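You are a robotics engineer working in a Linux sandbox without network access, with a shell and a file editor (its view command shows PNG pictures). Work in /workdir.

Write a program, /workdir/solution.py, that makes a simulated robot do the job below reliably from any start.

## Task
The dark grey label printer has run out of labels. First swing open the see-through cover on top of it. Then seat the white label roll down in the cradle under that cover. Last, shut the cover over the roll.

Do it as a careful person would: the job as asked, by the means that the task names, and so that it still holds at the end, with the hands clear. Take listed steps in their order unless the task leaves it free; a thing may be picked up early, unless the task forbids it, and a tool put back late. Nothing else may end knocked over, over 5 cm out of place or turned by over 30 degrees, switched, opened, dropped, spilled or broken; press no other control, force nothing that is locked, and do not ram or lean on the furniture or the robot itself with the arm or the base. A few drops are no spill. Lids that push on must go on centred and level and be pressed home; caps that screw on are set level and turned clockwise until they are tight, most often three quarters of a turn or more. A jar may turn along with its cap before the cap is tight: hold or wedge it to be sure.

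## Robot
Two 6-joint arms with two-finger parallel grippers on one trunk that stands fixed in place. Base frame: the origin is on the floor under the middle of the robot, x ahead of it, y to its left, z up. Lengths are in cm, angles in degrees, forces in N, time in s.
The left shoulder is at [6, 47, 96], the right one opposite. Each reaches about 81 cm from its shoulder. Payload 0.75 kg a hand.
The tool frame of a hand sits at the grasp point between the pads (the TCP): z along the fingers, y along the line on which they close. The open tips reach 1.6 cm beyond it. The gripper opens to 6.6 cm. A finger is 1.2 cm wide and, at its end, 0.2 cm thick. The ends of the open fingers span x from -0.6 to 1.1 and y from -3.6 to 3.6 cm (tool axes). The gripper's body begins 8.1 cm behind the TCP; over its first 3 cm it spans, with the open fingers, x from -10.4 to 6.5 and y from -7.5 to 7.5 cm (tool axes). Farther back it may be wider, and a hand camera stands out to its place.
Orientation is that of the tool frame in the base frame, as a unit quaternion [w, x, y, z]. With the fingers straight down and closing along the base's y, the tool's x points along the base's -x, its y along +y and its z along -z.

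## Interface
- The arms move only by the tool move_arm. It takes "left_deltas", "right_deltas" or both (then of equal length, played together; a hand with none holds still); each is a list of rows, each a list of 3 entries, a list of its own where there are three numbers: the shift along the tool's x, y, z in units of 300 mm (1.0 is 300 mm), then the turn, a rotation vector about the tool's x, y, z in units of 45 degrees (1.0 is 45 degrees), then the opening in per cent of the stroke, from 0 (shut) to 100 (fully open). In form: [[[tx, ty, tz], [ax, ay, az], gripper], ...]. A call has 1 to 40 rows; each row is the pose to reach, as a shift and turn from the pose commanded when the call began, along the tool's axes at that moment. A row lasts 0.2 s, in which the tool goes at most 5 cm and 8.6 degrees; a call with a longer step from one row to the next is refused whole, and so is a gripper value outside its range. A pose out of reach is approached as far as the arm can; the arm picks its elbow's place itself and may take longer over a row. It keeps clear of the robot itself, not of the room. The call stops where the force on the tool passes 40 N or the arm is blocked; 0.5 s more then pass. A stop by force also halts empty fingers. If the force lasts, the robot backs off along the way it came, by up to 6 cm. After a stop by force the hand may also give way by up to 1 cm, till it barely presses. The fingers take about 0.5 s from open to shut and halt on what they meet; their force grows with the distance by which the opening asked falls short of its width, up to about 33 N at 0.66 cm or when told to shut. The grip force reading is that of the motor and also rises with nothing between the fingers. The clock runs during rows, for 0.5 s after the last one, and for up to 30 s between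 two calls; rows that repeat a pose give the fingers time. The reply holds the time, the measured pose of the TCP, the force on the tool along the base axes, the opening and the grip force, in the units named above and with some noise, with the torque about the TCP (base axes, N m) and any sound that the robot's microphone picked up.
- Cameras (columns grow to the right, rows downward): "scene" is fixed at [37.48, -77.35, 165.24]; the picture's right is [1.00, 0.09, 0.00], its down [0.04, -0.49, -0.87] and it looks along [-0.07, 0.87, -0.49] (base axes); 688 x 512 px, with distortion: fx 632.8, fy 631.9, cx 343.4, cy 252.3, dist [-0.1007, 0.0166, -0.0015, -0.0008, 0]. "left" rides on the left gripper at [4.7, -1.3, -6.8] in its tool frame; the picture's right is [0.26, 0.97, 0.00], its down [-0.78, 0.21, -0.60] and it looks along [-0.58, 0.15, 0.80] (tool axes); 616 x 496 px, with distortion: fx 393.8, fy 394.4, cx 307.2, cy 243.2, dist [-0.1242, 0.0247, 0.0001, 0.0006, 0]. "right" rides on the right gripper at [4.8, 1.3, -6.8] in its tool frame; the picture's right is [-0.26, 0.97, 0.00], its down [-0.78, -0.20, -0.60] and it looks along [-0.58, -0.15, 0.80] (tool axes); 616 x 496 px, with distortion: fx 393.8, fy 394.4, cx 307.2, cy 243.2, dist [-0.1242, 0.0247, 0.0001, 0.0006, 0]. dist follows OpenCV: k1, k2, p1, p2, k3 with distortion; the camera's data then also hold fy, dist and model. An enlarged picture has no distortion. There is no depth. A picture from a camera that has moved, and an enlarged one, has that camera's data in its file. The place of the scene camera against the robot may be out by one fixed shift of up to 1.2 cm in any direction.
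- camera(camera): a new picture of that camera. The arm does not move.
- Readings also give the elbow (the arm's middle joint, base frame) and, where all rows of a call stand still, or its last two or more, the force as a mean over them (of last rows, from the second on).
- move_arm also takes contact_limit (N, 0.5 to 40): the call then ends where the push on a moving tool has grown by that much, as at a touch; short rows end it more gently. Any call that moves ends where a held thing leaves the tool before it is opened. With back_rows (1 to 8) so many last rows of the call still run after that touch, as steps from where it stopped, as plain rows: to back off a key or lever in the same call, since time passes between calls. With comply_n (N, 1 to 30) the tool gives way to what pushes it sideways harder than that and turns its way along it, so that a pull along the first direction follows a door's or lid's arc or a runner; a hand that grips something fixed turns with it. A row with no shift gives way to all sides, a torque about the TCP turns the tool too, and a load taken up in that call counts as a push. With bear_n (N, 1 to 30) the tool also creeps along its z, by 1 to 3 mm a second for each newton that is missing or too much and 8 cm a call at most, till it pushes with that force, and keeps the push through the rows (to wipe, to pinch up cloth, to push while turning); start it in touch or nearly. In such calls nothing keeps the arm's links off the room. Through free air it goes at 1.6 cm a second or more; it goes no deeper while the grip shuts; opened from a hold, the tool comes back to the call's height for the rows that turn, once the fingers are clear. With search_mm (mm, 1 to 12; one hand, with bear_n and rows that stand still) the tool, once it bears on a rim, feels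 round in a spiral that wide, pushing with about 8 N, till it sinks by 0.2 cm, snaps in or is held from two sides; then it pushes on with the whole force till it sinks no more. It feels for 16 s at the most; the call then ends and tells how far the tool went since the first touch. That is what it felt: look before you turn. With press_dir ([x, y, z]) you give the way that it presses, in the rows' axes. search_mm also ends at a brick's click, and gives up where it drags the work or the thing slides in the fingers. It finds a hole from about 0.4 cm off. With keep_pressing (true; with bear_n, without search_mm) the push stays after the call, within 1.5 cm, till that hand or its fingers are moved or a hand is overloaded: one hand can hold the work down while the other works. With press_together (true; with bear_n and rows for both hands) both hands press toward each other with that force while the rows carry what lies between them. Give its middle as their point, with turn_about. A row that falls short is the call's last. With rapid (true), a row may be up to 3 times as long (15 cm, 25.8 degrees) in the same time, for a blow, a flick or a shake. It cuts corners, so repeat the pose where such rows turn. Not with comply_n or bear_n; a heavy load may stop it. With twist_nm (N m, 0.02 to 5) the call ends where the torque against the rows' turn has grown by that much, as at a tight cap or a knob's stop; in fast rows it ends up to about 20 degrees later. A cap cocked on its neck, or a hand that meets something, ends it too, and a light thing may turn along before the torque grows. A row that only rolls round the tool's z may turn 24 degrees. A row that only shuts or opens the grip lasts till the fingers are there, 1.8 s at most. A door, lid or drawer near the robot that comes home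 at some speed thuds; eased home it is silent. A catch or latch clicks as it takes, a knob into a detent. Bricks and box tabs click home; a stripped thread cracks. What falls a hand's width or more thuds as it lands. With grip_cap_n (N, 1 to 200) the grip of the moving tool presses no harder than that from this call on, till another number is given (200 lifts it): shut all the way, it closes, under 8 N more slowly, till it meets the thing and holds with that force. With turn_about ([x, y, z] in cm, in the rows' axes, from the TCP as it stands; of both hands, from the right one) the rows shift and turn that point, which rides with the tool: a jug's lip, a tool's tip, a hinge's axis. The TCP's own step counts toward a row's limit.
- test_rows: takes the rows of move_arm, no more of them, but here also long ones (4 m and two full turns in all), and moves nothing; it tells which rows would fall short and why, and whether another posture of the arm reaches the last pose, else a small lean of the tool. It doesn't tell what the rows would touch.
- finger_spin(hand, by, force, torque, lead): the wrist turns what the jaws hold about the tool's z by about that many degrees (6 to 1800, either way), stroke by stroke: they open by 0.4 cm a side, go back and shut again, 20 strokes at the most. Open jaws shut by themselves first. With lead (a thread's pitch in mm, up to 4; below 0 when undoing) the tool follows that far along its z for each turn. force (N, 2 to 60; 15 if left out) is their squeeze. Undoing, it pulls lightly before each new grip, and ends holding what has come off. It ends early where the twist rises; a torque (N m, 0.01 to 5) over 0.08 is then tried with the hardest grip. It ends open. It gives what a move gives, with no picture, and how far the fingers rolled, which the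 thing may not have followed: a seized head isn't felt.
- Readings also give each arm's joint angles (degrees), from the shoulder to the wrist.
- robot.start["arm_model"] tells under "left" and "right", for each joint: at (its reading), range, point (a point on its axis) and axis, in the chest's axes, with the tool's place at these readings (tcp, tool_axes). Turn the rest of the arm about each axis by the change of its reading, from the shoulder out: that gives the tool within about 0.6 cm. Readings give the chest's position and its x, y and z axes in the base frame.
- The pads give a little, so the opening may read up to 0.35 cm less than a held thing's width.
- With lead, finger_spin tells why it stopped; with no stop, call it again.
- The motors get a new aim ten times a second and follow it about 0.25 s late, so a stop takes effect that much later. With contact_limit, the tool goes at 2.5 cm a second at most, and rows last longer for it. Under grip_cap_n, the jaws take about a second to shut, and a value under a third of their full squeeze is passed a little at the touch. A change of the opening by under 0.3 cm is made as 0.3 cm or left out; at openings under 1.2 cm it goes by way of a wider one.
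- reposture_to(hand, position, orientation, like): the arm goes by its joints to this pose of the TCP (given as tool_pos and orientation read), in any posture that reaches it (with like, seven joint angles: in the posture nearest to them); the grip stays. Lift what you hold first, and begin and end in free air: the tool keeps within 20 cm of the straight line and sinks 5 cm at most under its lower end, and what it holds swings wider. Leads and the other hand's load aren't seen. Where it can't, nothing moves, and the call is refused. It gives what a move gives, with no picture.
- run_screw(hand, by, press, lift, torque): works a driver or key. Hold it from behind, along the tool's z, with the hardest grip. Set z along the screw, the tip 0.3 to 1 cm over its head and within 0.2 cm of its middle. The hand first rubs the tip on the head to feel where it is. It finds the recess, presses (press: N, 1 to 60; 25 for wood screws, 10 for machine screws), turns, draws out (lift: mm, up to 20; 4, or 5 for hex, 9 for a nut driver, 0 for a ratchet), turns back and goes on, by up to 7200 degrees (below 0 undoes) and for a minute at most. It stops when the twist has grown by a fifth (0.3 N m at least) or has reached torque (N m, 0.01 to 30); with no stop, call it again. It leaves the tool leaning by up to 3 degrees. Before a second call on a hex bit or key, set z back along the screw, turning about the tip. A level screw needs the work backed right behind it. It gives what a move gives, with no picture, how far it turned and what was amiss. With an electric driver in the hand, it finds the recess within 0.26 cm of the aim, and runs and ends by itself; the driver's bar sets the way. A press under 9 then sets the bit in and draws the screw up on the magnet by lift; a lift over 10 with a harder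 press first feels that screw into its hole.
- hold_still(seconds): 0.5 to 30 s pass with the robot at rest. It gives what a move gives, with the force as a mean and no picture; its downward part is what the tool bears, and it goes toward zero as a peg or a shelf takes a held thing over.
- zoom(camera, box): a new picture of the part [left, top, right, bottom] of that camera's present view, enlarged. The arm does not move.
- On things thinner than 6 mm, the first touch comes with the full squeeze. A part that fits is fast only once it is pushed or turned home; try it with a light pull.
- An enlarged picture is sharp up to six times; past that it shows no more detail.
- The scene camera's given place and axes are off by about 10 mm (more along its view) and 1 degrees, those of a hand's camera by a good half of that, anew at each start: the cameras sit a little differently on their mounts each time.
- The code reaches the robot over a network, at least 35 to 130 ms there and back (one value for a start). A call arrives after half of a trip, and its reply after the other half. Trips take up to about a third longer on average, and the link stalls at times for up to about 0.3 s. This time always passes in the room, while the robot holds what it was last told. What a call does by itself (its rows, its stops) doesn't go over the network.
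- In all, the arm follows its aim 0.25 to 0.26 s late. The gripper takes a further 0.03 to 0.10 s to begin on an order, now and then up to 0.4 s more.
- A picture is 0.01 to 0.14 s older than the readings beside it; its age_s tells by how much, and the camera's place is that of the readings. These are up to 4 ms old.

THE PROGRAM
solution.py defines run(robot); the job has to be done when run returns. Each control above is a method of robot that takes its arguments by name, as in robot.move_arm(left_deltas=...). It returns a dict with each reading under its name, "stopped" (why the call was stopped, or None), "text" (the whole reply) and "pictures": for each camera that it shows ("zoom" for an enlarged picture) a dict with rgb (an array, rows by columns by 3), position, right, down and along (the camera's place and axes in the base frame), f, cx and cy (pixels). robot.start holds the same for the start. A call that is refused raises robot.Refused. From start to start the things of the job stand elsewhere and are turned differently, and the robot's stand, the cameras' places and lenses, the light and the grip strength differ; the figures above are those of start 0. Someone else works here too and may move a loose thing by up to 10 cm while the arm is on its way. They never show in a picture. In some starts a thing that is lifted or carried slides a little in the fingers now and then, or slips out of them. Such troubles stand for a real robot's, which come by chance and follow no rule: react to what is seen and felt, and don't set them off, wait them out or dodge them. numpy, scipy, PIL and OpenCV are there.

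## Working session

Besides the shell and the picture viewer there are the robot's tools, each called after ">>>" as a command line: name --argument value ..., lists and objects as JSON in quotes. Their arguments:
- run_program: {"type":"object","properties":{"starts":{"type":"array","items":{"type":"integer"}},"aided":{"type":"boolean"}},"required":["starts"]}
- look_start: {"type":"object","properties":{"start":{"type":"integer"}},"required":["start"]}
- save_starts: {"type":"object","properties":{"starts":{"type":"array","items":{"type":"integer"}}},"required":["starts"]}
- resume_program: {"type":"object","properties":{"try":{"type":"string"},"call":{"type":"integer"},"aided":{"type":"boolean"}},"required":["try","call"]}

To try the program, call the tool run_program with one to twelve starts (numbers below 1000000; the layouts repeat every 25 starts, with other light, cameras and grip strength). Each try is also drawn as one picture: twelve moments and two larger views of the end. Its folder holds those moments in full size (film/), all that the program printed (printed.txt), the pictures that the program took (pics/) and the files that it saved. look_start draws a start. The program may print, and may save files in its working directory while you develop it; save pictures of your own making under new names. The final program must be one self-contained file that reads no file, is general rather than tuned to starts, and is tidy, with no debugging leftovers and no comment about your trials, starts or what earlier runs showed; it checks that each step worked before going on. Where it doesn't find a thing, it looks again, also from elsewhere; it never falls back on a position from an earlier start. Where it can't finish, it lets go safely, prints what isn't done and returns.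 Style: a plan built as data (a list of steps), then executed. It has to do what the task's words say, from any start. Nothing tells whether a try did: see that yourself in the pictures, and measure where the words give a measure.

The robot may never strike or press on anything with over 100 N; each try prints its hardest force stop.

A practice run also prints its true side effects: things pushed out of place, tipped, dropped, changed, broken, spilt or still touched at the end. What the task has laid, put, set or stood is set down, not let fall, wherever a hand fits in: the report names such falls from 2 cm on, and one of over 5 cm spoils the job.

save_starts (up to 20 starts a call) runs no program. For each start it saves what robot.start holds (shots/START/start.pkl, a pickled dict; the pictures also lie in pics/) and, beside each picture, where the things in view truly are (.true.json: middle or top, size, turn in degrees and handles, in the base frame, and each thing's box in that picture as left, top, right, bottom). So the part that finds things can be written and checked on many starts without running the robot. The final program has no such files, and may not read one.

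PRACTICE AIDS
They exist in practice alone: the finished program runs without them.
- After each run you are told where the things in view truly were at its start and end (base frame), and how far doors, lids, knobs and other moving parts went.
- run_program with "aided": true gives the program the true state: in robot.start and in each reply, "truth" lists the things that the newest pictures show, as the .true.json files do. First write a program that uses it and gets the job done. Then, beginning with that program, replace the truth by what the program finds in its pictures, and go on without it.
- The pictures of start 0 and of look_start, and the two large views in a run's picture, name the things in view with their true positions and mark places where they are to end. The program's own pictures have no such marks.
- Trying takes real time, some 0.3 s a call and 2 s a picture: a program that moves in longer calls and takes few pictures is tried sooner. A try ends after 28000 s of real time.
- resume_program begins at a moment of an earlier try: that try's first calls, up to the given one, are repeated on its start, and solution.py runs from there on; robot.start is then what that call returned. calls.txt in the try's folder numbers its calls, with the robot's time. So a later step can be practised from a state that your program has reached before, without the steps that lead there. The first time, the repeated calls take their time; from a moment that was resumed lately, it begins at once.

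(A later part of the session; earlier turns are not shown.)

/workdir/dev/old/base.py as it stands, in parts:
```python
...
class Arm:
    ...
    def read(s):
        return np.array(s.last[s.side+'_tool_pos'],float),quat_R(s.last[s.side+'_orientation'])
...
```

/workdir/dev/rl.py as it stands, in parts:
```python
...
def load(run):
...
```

>>> run_program --starts '[1,12,13,14,15,16,17,18,19]' --aided true

```text
start 1: the program ran to its end; ended at 186 s after 83 calls; force stops 0; side effects: none; picture: runs/016_start1/film.png
truly, at the start (base frame, cm): label printer roll cover middle [48.0, 6.1, 104.2], turned to -0.0 degrees (shut 0.0, open 90.0); label roll middle [35.7, 30.7, 93.1], turned -27.0 degrees; label printer roll cradle top [48.0, 4.8, 98.5], turned -180.0 degrees; label printer print button middle [43.5, 13.5, 98.8], slid to -0.0 (shut 0.0, open 0.4); label printer product dial middle [52.2, 13.0, 99.6], turned to 0.0 degrees (shut 0.0, open 120.0); label printer middle [48.0, 11.7, 96.2], turned -180.0 degrees; label printer cord middle [53.3, -2.1, 92.0]
truly, at the end (base frame, cm): label printer roll cover middle [48.0, 6.2, 104.2], turned to -0.0 degrees (shut 0.0, open 90.0); label roll middle [48.0, 5.0, 101.6], turned 0.0 degrees; label printer roll cradle top [48.0, 4.8, 98.5], turned 180.0 degrees; label printer print button middle [43.5, 13.6, 98.9], slid to -0.0 (shut 0.0, open 0.4); label printer middle [48.0, 11.8, 96.2], turned 180.0 degrees; label printer product dial middle [52.2, 13.0, 99.6], turned to 0.0 degrees (shut 0.0, open 120.0); label printer cord middle [53.3, -2.1, 91.9]; wax marker middle [61.2, -12.3, 91.3], turned -158.0 degrees; label printer plug middle [69.8, -3.0, 92.1], turned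 -90.0 degrees
truly, parts that move: label printer roll cover turns from 0 (shut) to 90 (open) degrees: -0 at the start, -0 to 88.6 on the way, -0 at the end; label printer print button slides from 0 (shut) to 4 (open) mm: -0 at the start, -0 to -0 on the way, -0 at the end; label printer product dial turns from 0 (shut) to 120 (open) degrees: 0 at the start, 0 to 0 on the way, 0 at the end; briquette press ram slides from -2 (shut) to 50 (open) mm: 0 at the start, 0 to 0 on the way, 0 at the end; wipes tub lid turns from 0 (shut) to 120 (open) degrees: -0 at the start, -0 to -0 on the way, -0 at the end
The roll is seated and the cover is shut over it.

start 12: the program ran to its end; ended at 187 s after 90 calls; force stops 0; side effects: none; picture: runs/016_start12/film.png
truly, at the start (base frame, cm): label printer roll cover middle [43.0, 1.1, 104.2], turned to -0.0 degrees (shut 0.0, open 90.0); label roll middle [43.8, 33.9, 93.1], turned 42.0 degrees; label printer print button middle [38.5, 8.5, 98.8], slid to -0.0 (shut 0.0, open 0.4); label printer product dial middle [47.2, 8.0, 99.6], turned to 0.0 degrees (shut 0.0, open 120.0); label printer middle [43.0, 6.7, 96.2], turned -180.0 degrees; folded newspaper middle [69.7, -39.5, 114.9], turned -90.0 degrees; folded newspaper middle [69.8, -40.0, 112.7], turned 88.0 degrees; folded newspaper middle [69.8, -39.9, 110.5], turned -92.0 degrees; rumpled newspaper middle [70.0, -39.5, 116.9], turned -87.0 degrees; folded newspaper middle [70.4, -39.1, 108.4], turned 90.0 degrees; folded newspaper middle [70.1, -39.9, 106.2], turned -88.0 degrees; briquette press ram middle [68.0, 35.5, 109.2], slid to 0.0 (shut -0.2, open 5.0); folded newspaper middle [70.3, -39.3, 104.0], turned -92.0 degrees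; label printer cord middle [48.3, -7.1, 92.0]; rumpled newspaper middle [69.0, -61.5, 104.6], turned -90.0 degrees; folded newspaper middle [70.4, -39.1, 101.8], turned 90.0 degrees
truly, at the end (base frame, cm): label printer roll cover middle [43.0, 1.1, 104.2], turned to -0.0 degrees (shut 0.0, open 90.0); label roll middle [43.1, -0.1, 101.6], turned 0.0 degrees; label printer print button middle [38.5, 8.5, 98.9], slid to -0.0 (shut 0.0, open 0.4); label printer middle [43.0, 6.7, 96.2], turned -180.0 degrees; label printer product dial middle [47.2, 8.0, 99.6], turned to 0.0 degrees (shut 0.0, open 120.0); label printer cord middle [48.3, -7.1, 92.0]; wax marker middle [56.2, -17.3, 91.3], turned -158.0 degrees; label printer plug middle [64.9, -8.0, 92.1], turned -90.0 degrees; folded newspaper middle [69.7, -39.5, 114.9], turned -90.0 degrees; folded newspaper middle [69.8, -40.0, 112.7], turned 88.0 degrees; folded newspaper middle [69.8, -39.9, 110.5], turned -92.0 degrees; rumpled newspaper middle [70.0, -39.5, 116.9], turned -87.0 degrees; folded newspaper middle [70.4, -39.1, 108.4], turned 90.0 degrees; folded newspaper middle [70.1, -39.9, 106.2], turned -88.0 degrees; folded newspaper middle [70.3, -39.3, 104.0], turned -92.0 degrees; rumpled newspaper middle [69.0, -61.5, 104.6], turned -90.0 degrees
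truly, parts that move: label printer roll cover turns from 0 (shut) to 90 (open) degrees: -0 at the start, -0 to 87.9 on the way, -0 at the end; label printer print button slides from 0 (shut) to 4 (open) mm: -0 at the start, -0 to -0 on the way, -0 at the end; label printer product dial turns from 0 (shut) to 120 (open) degrees: 0 at the start, 0 to 0 on the way, 0 at the end; briquette press ram slides from -2 (shut) to 50 (open) mm: 0 at the start, 0 to 0 on the way, 0 at the end; wipes tub lid turns from 0 (shut) to 120 (open) degrees: -0 at the start, -0 to -0 on the way, -0 at the end
The roll is seated and the cover is shut over it.

start 13: the program ran to its end; ended at 190 s after 80 calls; force stops 0; side effects: none; picture: runs/016_start13/film.png
truly, at the start (base frame, cm): label printer roll cover middle [43.0, 6.1, 104.2], turned to -0.0 degrees (shut 0.0, open 90.0); label roll middle [42.3, 45.8, 93.1], turned 160.0 degrees; label printer print button middle [38.5, 13.5, 98.8], slid to -0.0 (shut 0.0, open 0.4); label printer product dial middle [47.2, 13.0, 99.6], turned to 0.0 degrees (shut 0.0, open 120.0); label printer middle [43.0, 11.7, 96.2], turned -180.0 degrees; briquette press ram middle [68.0, 40.5, 109.2], slid to 0.0 (shut -0.2, open 5.0); folded newspaper middle [69.7, -34.5, 114.9], turned -90.0 degrees; folded newspaper middle [69.8, -35.0, 112.7], turned 88.0 degrees; rumpled newspaper middle [69.0, -56.5, 104.6], turned -90.0 degrees; folded newspaper middle [69.8, -34.9, 110.5], turned -92.0 degrees; folded newspaper middle [69.5, -56.6, 101.8], turned -90.0 degrees; folded newspaper middle [70.1, -34.9, 106.2], turned -88.0 degrees; folded newspaper middle [70.4, -34.1, 108.4], turned 90.0 degrees; folded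 newspaper middle [69.6, -57.1, 99.6], turned -88.0 degrees; folded newspaper middle [70.3, -34.3, 104.0], turned -92.0 degrees; folded newspaper middle [68.8, -57.1, 97.4], turned -88.0 degrees
truly, at the end (base frame, cm): label printer roll cover middle [43.0, 6.1, 104.2], turned to -0.0 degrees (shut 0.0, open 90.0); label roll middle [43.1, 4.6, 101.6], turned -180.0 degrees; label printer print button middle [38.5, 13.5, 98.9], slid to -0.0 (shut 0.0, open 0.4); label printer middle [43.0, 11.7, 96.2], turned -180.0 degrees; label printer product dial middle [47.2, 13.0, 99.6], turned to 0.0 degrees (shut 0.0, open 120.0); label printer cord middle [48.3, -2.1, 92.0]; wax marker middle [56.2, -12.3, 91.3], turned -158.0 degrees; label printer plug middle [64.9, -3.0, 92.1], turned -90.0 degrees; folded newspaper middle [69.7, -34.5, 114.9], turned -90.0 degrees; folded newspaper middle [69.8, -35.0, 112.7], turned 88.0 degrees; rumpled newspaper middle [69.0, -56.5, 104.6], turned -90.0 degrees; folded newspaper middle [69.8, -34.9, 110.5], turned -92.0 degrees; rumpled newspaper middle [70.0, -34.5, 116.9], turned -87.0 degrees; folded newspaper middle [69.5, -56.6, 101.8], turned -90.0 degrees; folded newspaper middle [70.1, -34.9, 106.2], turned -88.0 degrees; folded newspaper middle [70.4, -34.1, 108.4], turned 90.0 degrees
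truly, parts that move: label printer roll cover turns from 0 (shut) to 90 (open) degrees: -0 at the start, -0 to 88.2 on the way, -0 at the end; label printer print button slides from 0 (shut) to 4 (open) mm: -0 at the start, -0 to -0 on the way, -0 at the end; label printer product dial turns from 0 (shut) to 120 (open) degrees: 0 at the start, 0 to 0 on the way, 0 at the end; briquette press ram slides from -2 (shut) to 50 (open) mm: 0 at the start, 0 to 0 on the way, 0 at the end; wipes tub lid turns from 0 (shut) to 120 (open) degrees: -0 at the start, -0 to -0 on the way, -0 at the end
The roll is seated and the cover is shut over it.

start 14: the program ran to its end; ended at 185 s after 80 calls; force stops 0; side effects: none; picture: runs/016_start14/film.png
truly, at the start (base frame, cm): label printer roll cover middle [48.0, 6.1, 104.2], turned to -0.0 degrees (shut 0.0, open 90.0); label roll middle [35.9, 42.0, 93.1], turned -34.0 degrees; label printer print button middle [43.5, 13.5, 98.8], slid to -0.0 (shut 0.0, open 0.4); label printer product dial middle [52.2, 13.0, 99.6], turned to 0.0 degrees (shut 0.0, open 120.0); label printer middle [48.0, 11.7, 96.2], turned -180.0 degrees; label printer cord middle [53.3, -2.1, 92.0]
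truly, at the end (base frame, cm): label printer roll cover middle [48.0, 6.1, 104.2], turned to -0.0 degrees (shut 0.0, open 90.0); label roll middle [48.1, 4.9, 101.6], turned 0.0 degrees; label printer print button middle [43.5, 13.5, 98.9], slid to -0.0 (shut 0.0, open 0.4); label printer middle [48.0, 11.7, 96.2], turned -180.0 degrees; label printer product dial middle [52.2, 13.0, 99.6], turned to 0.0 degrees (shut 0.0, open 120.0); label printer cord middle [53.3, -2.1, 92.0]; wax marker middle [61.2, -12.3, 91.3], turned -158.0 degrees; label printer plug middle [69.9, -3.0, 92.1], turned -90.0 degrees
truly, parts that move: label printer roll cover turns from 0 (shut) to 90 (open) degrees: -0 at the start, -0 to 88 on the way, -0 at the end; label printer print button slides from 0 (shut) to 4 (open) mm: -0 at the start, -0 to -0 on the way, -0 at the end; label printer product dial turns from 0 (shut) to 120 (open) degrees: 0 at the start, 0 to 0 on the way, 0 at the end; briquette press ram slides from -2 (shut) to 50 (open) mm: 0 at the start, 0 to 0 on the way, 0 at the end; wipes tub lid turns from 0 (shut) to 120 (open) degrees: -0 at the start, -0 to -0 on the way, -0 at the end
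The roll is seated and the cover is shut over it.

start 15: the program ran to its end; ended at 181 s after 83 calls; force stops 0; side effects: none; picture: runs/016_start15/film.png
truly, at the start (base frame, cm): label printer roll cover middle [48.0, 6.1, 104.2], turned to -0.0 degrees (shut 0.0, open 90.0); label roll middle [39.8, 32.7, 93.1], turned -12.0 degrees; label printer print button middle [43.5, 13.5, 98.8], slid to -0.0 (shut 0.0, open 0.4); label printer product dial middle [52.2, 13.0, 99.6], turned to 0.0 degrees (shut 0.0, open 120.0); label printer middle [48.0, 11.7, 96.2], turned -180.0 degrees; label printer cord middle [53.3, -2.1, 92.0]
truly, at the end (base frame, cm): label printer roll cover middle [48.0, 6.1, 104.2], turned to -0.0 degrees (shut 0.0, open 90.0); label roll middle [48.1, 4.8, 101.6], turned 0.0 degrees; label printer print button middle [43.5, 13.5, 98.9], slid to -0.0 (shut 0.0, open 0.4); label printer product dial middle [52.2, 13.0, 99.6], turned to 0.0 degrees (shut 0.0, open 120.0); label printer middle [48.0, 11.7, 96.2], turned -180.0 degrees; label printer cord middle [53.3, -2.1, 92.0]; wax marker middle [61.2, -12.3, 91.3], turned -158.0 degrees; label printer plug middle [69.9, -3.0, 92.1], turned -90.0 degrees
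truly, parts that move: label printer roll cover turns from 0 (shut) to 90 (open) degrees: -0 at the start, -0 to 87.5 on the way, -0 at the end; label printer print button slides from 0 (shut) to 4 (open) mm: -0 at the start, -0 to -0 on the way, -0 at the end; label printer product dial turns from 0 (shut) to 120 (open) degrees: 0 at the start, 0 to 0 on the way, 0 at the end; briquette press ram slides from -2 (shut) to 50 (open) mm: 0 at the start, 0 to 0 on the way, 0 at the end; wipes tub lid turns from 0 (shut) to 120 (open) degrees: -0 at the start, -0 to -0 on the way, -0 at the end
The roll is seated and the cover is shut over it.

start 16: the program ran to its end; ended at 177 s after 81 calls; force stops 0; side effects: none; picture: runs/016_start16/film.png
truly, at the start (base frame, cm): label printer roll cover middle [43.0, 6.1, 104.2], turned to -0.0 degrees (shut 0.0, open 90.0); label roll middle [40.5, 40.8, 93.1], turned -149.0 degrees; label printer print button middle [38.5, 13.5, 98.8], slid to -0.0 (shut 0.0, open 0.4); label printer product dial middle [47.2, 13.0, 99.6], turned to 0.0 degrees (shut 0.0, open 120.0); label printer middle [43.0, 11.7, 96.2], turned -180.0 degrees; label printer cord middle [48.3, -2.1, 92.0]; folded newspaper middle [69.7, -34.5, 114.9], turned -90.0 degrees; folded newspaper middle [69.8, -35.0, 112.7], turned 88.0 degrees; folded newspaper middle [69.8, -34.9, 110.5], turned -92.0 degrees; rumpled newspaper middle [70.0, -34.5, 116.9], turned -87.0 degrees; rumpled newspaper middle [69.0, -56.5, 104.6], turned -90.0 degrees; folded newspaper middle [70.1, -34.9, 106.2], turned -88.0 degrees; folded newspaper middle [70.4, -34.1, 108.4], turned 90.0 degrees; folded newspaper middle [69.5, -56.6, 101.8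], turned -90.0 degrees; folded newspaper middle [70.3, -34.3, 104.0], turned -92.0 degrees; folded newspaper middle [69.6, -57.1, 99.6], turned -88.0 degrees
truly, at the end (base frame, cm): label printer roll cover middle [43.0, 6.2, 104.2], turned to -0.0 degrees (shut 0.0, open 90.0); label roll middle [43.1, 4.7, 101.6], turned 180.0 degrees; label printer print button middle [38.5, 13.6, 98.9], slid to -0.0 (shut 0.0, open 0.4); label printer middle [43.0, 11.8, 96.2], turned 180.0 degrees; label printer product dial middle [47.2, 13.0, 99.6], turned to 0.0 degrees (shut 0.0, open 120.0); label printer cord middle [48.3, -2.1, 92.0]; wax marker middle [56.2, -12.3, 91.3], turned -158.0 degrees; label printer plug middle [64.9, -3.0, 92.1], turned -90.0 degrees; folded newspaper middle [69.7, -34.5, 114.9], turned -90.0 degrees; folded newspaper middle [69.8, -35.0, 112.7], turned 88.0 degrees; folded newspaper middle [69.8, -34.9, 110.5], turned -92.0 degrees; rumpled newspaper middle [70.0, -34.5, 116.9], turned -87.0 degrees; rumpled newspaper middle [69.0, -56.5, 104.6], turned -90.0 degrees; folded newspaper middle [70.1, -34.9, 106.2], turned -88.0 degrees; folded newspaper middle [70.4, -34.1, 108.4], turned 90.0 degrees; folded newspaper middle [69.5, -56.6, 101.8], turned -90.0 degrees
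truly, parts that move: label printer roll cover turns from 0 (shut) to 90 (open) degrees: -0 at the start, -0 to 87.6 on the way, -0 at the end; label printer print button slides from 0 (shut) to 4 (open) mm: -0 at the start, -0 to -0 on the way, -0 at the end; label printer product dial turns from 0 (shut) to 120 (open) degrees: 0 at the start, 0 to 0 on the way, 0 at the end; briquette press ram slides from -2 (shut) to 50 (open) mm: 0 at the start, 0 to 0 on the way, 0 at the end; wipes tub lid turns from 0 (shut) to 120 (open) degrees: -0 at the start, -0 to -0 on the way, -0 at the end
The roll is seated and the cover is shut over it.

start 17: the program ran to its end; ended at 187 s after 85 calls; force stops 0; side effects: none; picture: runs/016_start17/film.png
truly, at the start (base frame, cm): label printer roll cover middle [48.0, 1.1, 104.2], turned to -0.0 degrees (shut 0.0, open 90.0); label roll middle [46.0, 41.1, 93.1], turned -115.0 degrees; label printer roll cradle top [48.0, -0.2, 98.5], turned -180.0 degrees; label printer print button middle [43.5, 8.5, 98.8], slid to -0.0 (shut 0.0, open 0.4); label printer product dial middle [52.2, 8.0, 99.6], turned to 0.0 degrees (shut 0.0, open 120.0); label printer middle [48.0, 6.7, 96.2], turned -180.0 degrees; label printer cord middle [53.3, -7.1, 92.0]
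truly, at the end (base frame, cm): label printer roll cover middle [48.0, 1.1, 104.2], turned to -0.0 degrees (shut 0.0, open 90.0); label roll middle [48.0, -0.1, 101.6], turned -180.0 degrees; label printer print button middle [43.5, 8.5, 98.9], slid to -0.0 (shut 0.0, open 0.4); label printer product dial middle [52.2, 8.0, 99.6], turned to 0.0 degrees (shut 0.0, open 120.0); label printer middle [48.0, 6.7, 96.2], turned -180.0 degrees; label printer cord middle [53.3, -7.1, 92.0]; wax marker middle [61.2, -17.3, 91.3], turned -158.0 degrees; label printer plug middle [69.9, -8.0, 92.1], turned -90.0 degrees
truly, parts that move: label printer roll cover turns from 0 (shut) to 90 (open) degrees: -0 at the start, -0 to 86.9 on the way, -0 at the end; label printer print button slides from 0 (shut) to 4 (open) mm: -0 at the start, -0 to -0 on the way, -0 at the end; label printer product dial turns from 0 (shut) to 120 (open) degrees: 0 at the start, 0 to 0 on the way, 0 at the end; briquette press ram slides from -2 (shut) to 50 (open) mm: 0 at the start, 0 to 0 on the way, 0 at the end; wipes tub lid turns from 0 (shut) to 120 (open) degrees: -0 at the start, -0 to -0 on the way, -0 at the end
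The roll is seated and the cover is shut over it.

start 18: the program ran to its end; ended at 190 s after 86 calls; force stops 0; side effects: none; picture: runs/016_start18/film.png
truly, at the start (base frame, cm): label printer roll cover middle [43.0, 11.1, 104.2], turned to -0.0 degrees (shut 0.0, open 90.0); label roll middle [32.2, 44.9, 93.1], turned 31.0 degrees; label printer print button middle [38.5, 18.5, 98.8], slid to -0.0 (shut 0.0, open 0.4); label printer product dial middle [47.2, 18.0, 99.6], turned to 0.0 degrees (shut 0.0, open 120.0); label printer middle [43.0, 16.7, 96.2], turned -180.0 degrees; rumpled newspaper middle [69.0, -51.5, 104.6], turned -90.0 degrees; folded newspaper middle [69.5, -51.6, 101.8], turned -90.0 degrees; label printer cord middle [48.3, 2.9, 92.0]; briquette press ram middle [68.0, 45.5, 109.2], slid to 0.0 (shut -0.2, open 5.0); folded newspaper middle [69.6, -52.1, 99.6], turned -88.0 degrees; folded newspaper middle [68.8, -52.1, 97.4], turned -88.0 degrees; folded newspaper middle [69.8, -30.0, 112.7], turned 88.0 degrees; folded newspaper middle [69.7, -29.5, 114.9], turned -90.0 degrees; folded newspaper middle [69.8, -29.9, 110.5], turned -92.0 degrees; folded newspaper middle [70.1, -29.9, 106.2], turned -88.0 degrees; folded newspaper middle [70.4, -29.1, 108.4], turned 90.0 degrees
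truly, at the end (base frame, cm): label printer roll cover middle [43.0, 11.2, 104.2], turned to -0.0 degrees (shut 0.0, open 90.0); label roll middle [43.1, 9.7, 101.6], turned 0.0 degrees; label printer print button middle [38.5, 18.5, 98.9], slid to -0.0 (shut 0.0, open 0.4); label printer middle [43.0, 16.8, 96.2], turned 180.0 degrees; label printer product dial middle [47.2, 18.0, 99.6], turned to 0.0 degrees (shut 0.0, open 120.0); label printer cord middle [48.3, 2.9, 92.0]; wax marker middle [56.2, -7.3, 91.3], turned -158.0 degrees; label printer plug middle [64.9, 2.0, 92.1], turned -90.0 degrees; rumpled newspaper middle [69.0, -51.5, 104.6], turned -90.0 degrees; folded newspaper middle [69.5, -51.6, 101.8], turned -90.0 degrees; folded newspaper middle [69.6, -52.1, 99.6], turned -88.0 degrees; folded newspaper middle [68.8, -52.1, 97.4], turned -88.0 degrees; folded newspaper middle [69.8, -30.0, 112.7], turned 88.0 degrees; folded newspaper middle [69.7, -29.5, 114.9], turned -90.0 degrees; folded newspaper middle [69.8, -29.9, 110.5], turned -92.0 degrees; folded newspaper middle [70.1, -29.9, 106.2], turned -88.0 degrees
truly, parts that move: label printer roll cover turns from 0 (shut) to 90 (open) degrees: -0 at the start, -0 to 87.2 on the way, -0 at the end; label printer print button slides from 0 (shut) to 4 (open) mm: -0 at the start, -0 to -0 on the way, -0 at the end; label printer product dial turns from 0 (shut) to 120 (open) degrees: 0 at the start, 0 to 0 on the way, 0 at the end; briquette press ram slides from -2 (shut) to 50 (open) mm: 0 at the start, 0 to 0 on the way, 0 at the end; wipes tub lid turns from 0 (shut) to 120 (open) degrees: -0 at the start, -0 to -0 on the way, -0 at the end
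The roll is seated and the cover is shut over it.

start 19: the program ran to its end; ended at 186 s after 84 calls; force stops 0; side effects: none; picture: runs/016_start19/film.png
truly, at the start (base frame, cm): label printer roll cover middle [48.0, 6.1, 104.2], turned to -0.0 degrees (shut 0.0, open 90.0); label roll middle [49.6, 33.4, 93.1], turned 153.0 degrees; label printer roll cradle top [48.0, 4.8, 98.5], turned -180.0 degrees; label printer print button middle [43.5, 13.5, 98.8], slid to -0.0 (shut 0.0, open 0.4); label printer product dial middle [52.2, 13.0, 99.6], turned to 0.0 degrees (shut 0.0, open 120.0); label printer middle [48.0, 11.7, 96.2], turned -180.0 degrees
truly, at the end (base frame, cm): label printer roll cover middle [48.0, 6.2, 104.2], turned to -0.0 degrees (shut 0.0, open 90.0); label roll middle [48.0, 4.7, 101.6], turned 180.0 degrees; label printer roll cradle top [48.0, 4.8, 98.5], turned 180.0 degrees; label printer print button middle [43.5, 13.5, 98.9], slid to -0.0 (shut 0.0, open 0.4); label printer product dial middle [52.2, 13.0, 99.6], turned to 0.0 degrees (shut 0.0, open 120.0); label printer middle [48.0, 11.8, 96.2], turned 180.0 degrees; label printer cord middle [53.3, -2.1, 92.0]; wax marker middle [61.2, -12.3, 91.3], turned -158.0 degrees; label printer plug middle [69.9, -3.0, 92.1], turned -90.0 degrees
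truly, parts that move: label printer roll cover turns from 0 (shut) to 90 (open) degrees: -0 at the start, -0 to 87.2 on the way, -0 at the end; label printer print button slides from 0 (shut) to 4 (open) mm: -0 at the start, -0 to -0 on the way, -0 at the end; label printer product dial turns from 0 (shut) to 120 (open) degrees: 0 at the start, 0 to 0 on the way, 0 at the end; briquette press ram slides from -2 (shut) to 50 (open) mm: 0 at the start, 0 to 0 on the way, 0 at the end; wipes tub lid turns from 0 (shut) to 120 (open) degrees: -0 at the start, -0 to -0 on the way, -0 at the end
The roll is seated and the cover is shut over it.
```

```bash
cd /workdir/dev && export OMP_NUM_THREADS=1 && cat > sm.py <<'E'
import sys,glob,re,pickle,numpy as np
def nums(s): return [float(x) for x in re.findall(r'-?\d+\.?\d*',s)]
for d in sorted(glob.glob(f'../runs/{sys.argv[1]}_*'),key=lambda d:int(d.split('start')[1])):
    L=open(d+'/notes.txt').read().split('\n'); g=lambda k:[nums(l) for l in L if l.strip().startswith(k)]
    log=pickle.load(open(d+'/log.pkl','rb'))
    F={}; step=''
    for e in log:
        if e['kind']=='note' and e['text'].startswith('--'): step=e['text'].split()[1]
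        if e['kind']=='move_arm': F[step]=max(F.get(step,0),np.linalg.norm(e['reply']['left_contact_force']))
    grips=g('grip'); sl=[(round(x[4],1),round(x[6])) for x in grips[2:] if abs(x[4])>0.1 or abs(x[6])>1.5]
    mn=lambda k,i:min([x[i] for x in g(k)],default=-1)
    print(d.split('/')[-1][4:],'sv%.2f mt%.2f cal%.2f ins%.2f cov%.2f'%(mn('survey',0),mn('mount',0),max(g('calibration')[0][:-6]),mn('inspect',0),mn('inspect',-1)),
      'pry',[x[0] for x in g('pry')],'roll%.1f gr%.2f'%(mn('roll',0),mn('grip',1)),'slide',sl,'ent',len(g('entry')),'dip',[(round((x[0]+x[3])/2,2),max(x[2],x[5])) for x in g('dipped')],'dn',[x[2] for x in g('down')],'cr',[x[0] for x in g('cradle')],'F',[int(F.get(k,0)) for k in('unlatch','seat_roll','press_home')],'np',len(g('press')),'ap',len(g('approach')),[l for l in L if 'TROUBLE' in l or 'rejected' in l])
E
python3 sm.py 016
```

```text
start1 sv0.85 mt0.98 cal0.07 ins0.81 cov0.71 pry [1.93] roll1.9 gr0.94 slide [] ent 1 dip [(0.14, 2.55)] dn [0.04] cr [0.22, 1.62] F [16, 20, 30] np 5 ap 7 []
start12 sv0.92 mt0.99 cal0.07 ins0.85 cov0.77 pry [2.04] roll1.8 gr0.92 slide [] ent 3 dip [(0.1, 2.73)] dn [0.05] cr [0.29, 1.63] F [17, 24, 31] np 5 ap 10 []
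start13 sv0.85 mt0.99 cal0.07 ins0.82 cov0.71 pry [1.95] roll1.8 gr0.93 slide [] ent 1 dip [(-0.01, 2.8)] dn [0.15] cr [0.15, 1.77] F [13, 17, 19] np 2 ap 7 []
start14 sv0.87 mt0.99 cal0.09 ins0.82 cov0.65 pry [1.97] roll1.9 gr0.91 slide [] ent 1 dip [(0.0, 2.68)] dn [0.07] cr [0.22, 1.7] F [15, 19, 19] np 3 ap 6 []
start15 sv0.80 mt0.99 cal0.06 ins0.86 cov0.75 pry [2.06] roll1.9 gr0.93 slide [] ent 1 dip [(0.0, 2.63)] dn [0.08] cr [0.21, 1.7] F [15, 20, 24] np 4 ap 8 []
start16 sv0.89 mt1.00 cal0.08 ins0.82 cov0.71 pry [1.92] roll1.8 gr0.95 slide [] ent 2 dip [(0.09, 2.77)] dn [0.04] cr [0.16, 1.7] F [15, 20, 21] np 2 ap 6 []
start17 sv0.86 mt1.00 cal0.10 ins0.85 cov0.76 pry [2.06] roll1.8 gr0.71 slide [] ent 2 dip [(-0.02, 2.42)] dn [0.02] cr [0.16, 1.65] F [18, 23, 25] np 5 ap 7 []
start18 sv0.84 mt0.99 cal0.10 ins0.82 cov0.70 pry [1.89] roll1.9 gr0.95 slide [(-0.3, 0)] ent 1 dip [(0.08, 2.65)] dn [0.04] cr [0.17, 1.71] F [13, 16, 23] np 3 ap 12 []
start19 sv0.86 mt0.99 cal0.08 ins0.84 cov0.73 pry [1.9] roll1.8 gr0.97 slide [] ent 2 dip [(0.03, 3.34)] dn [0.47] cr [0.19, 1.77] F [17, 23, 26] np 4 ap 7 []
```

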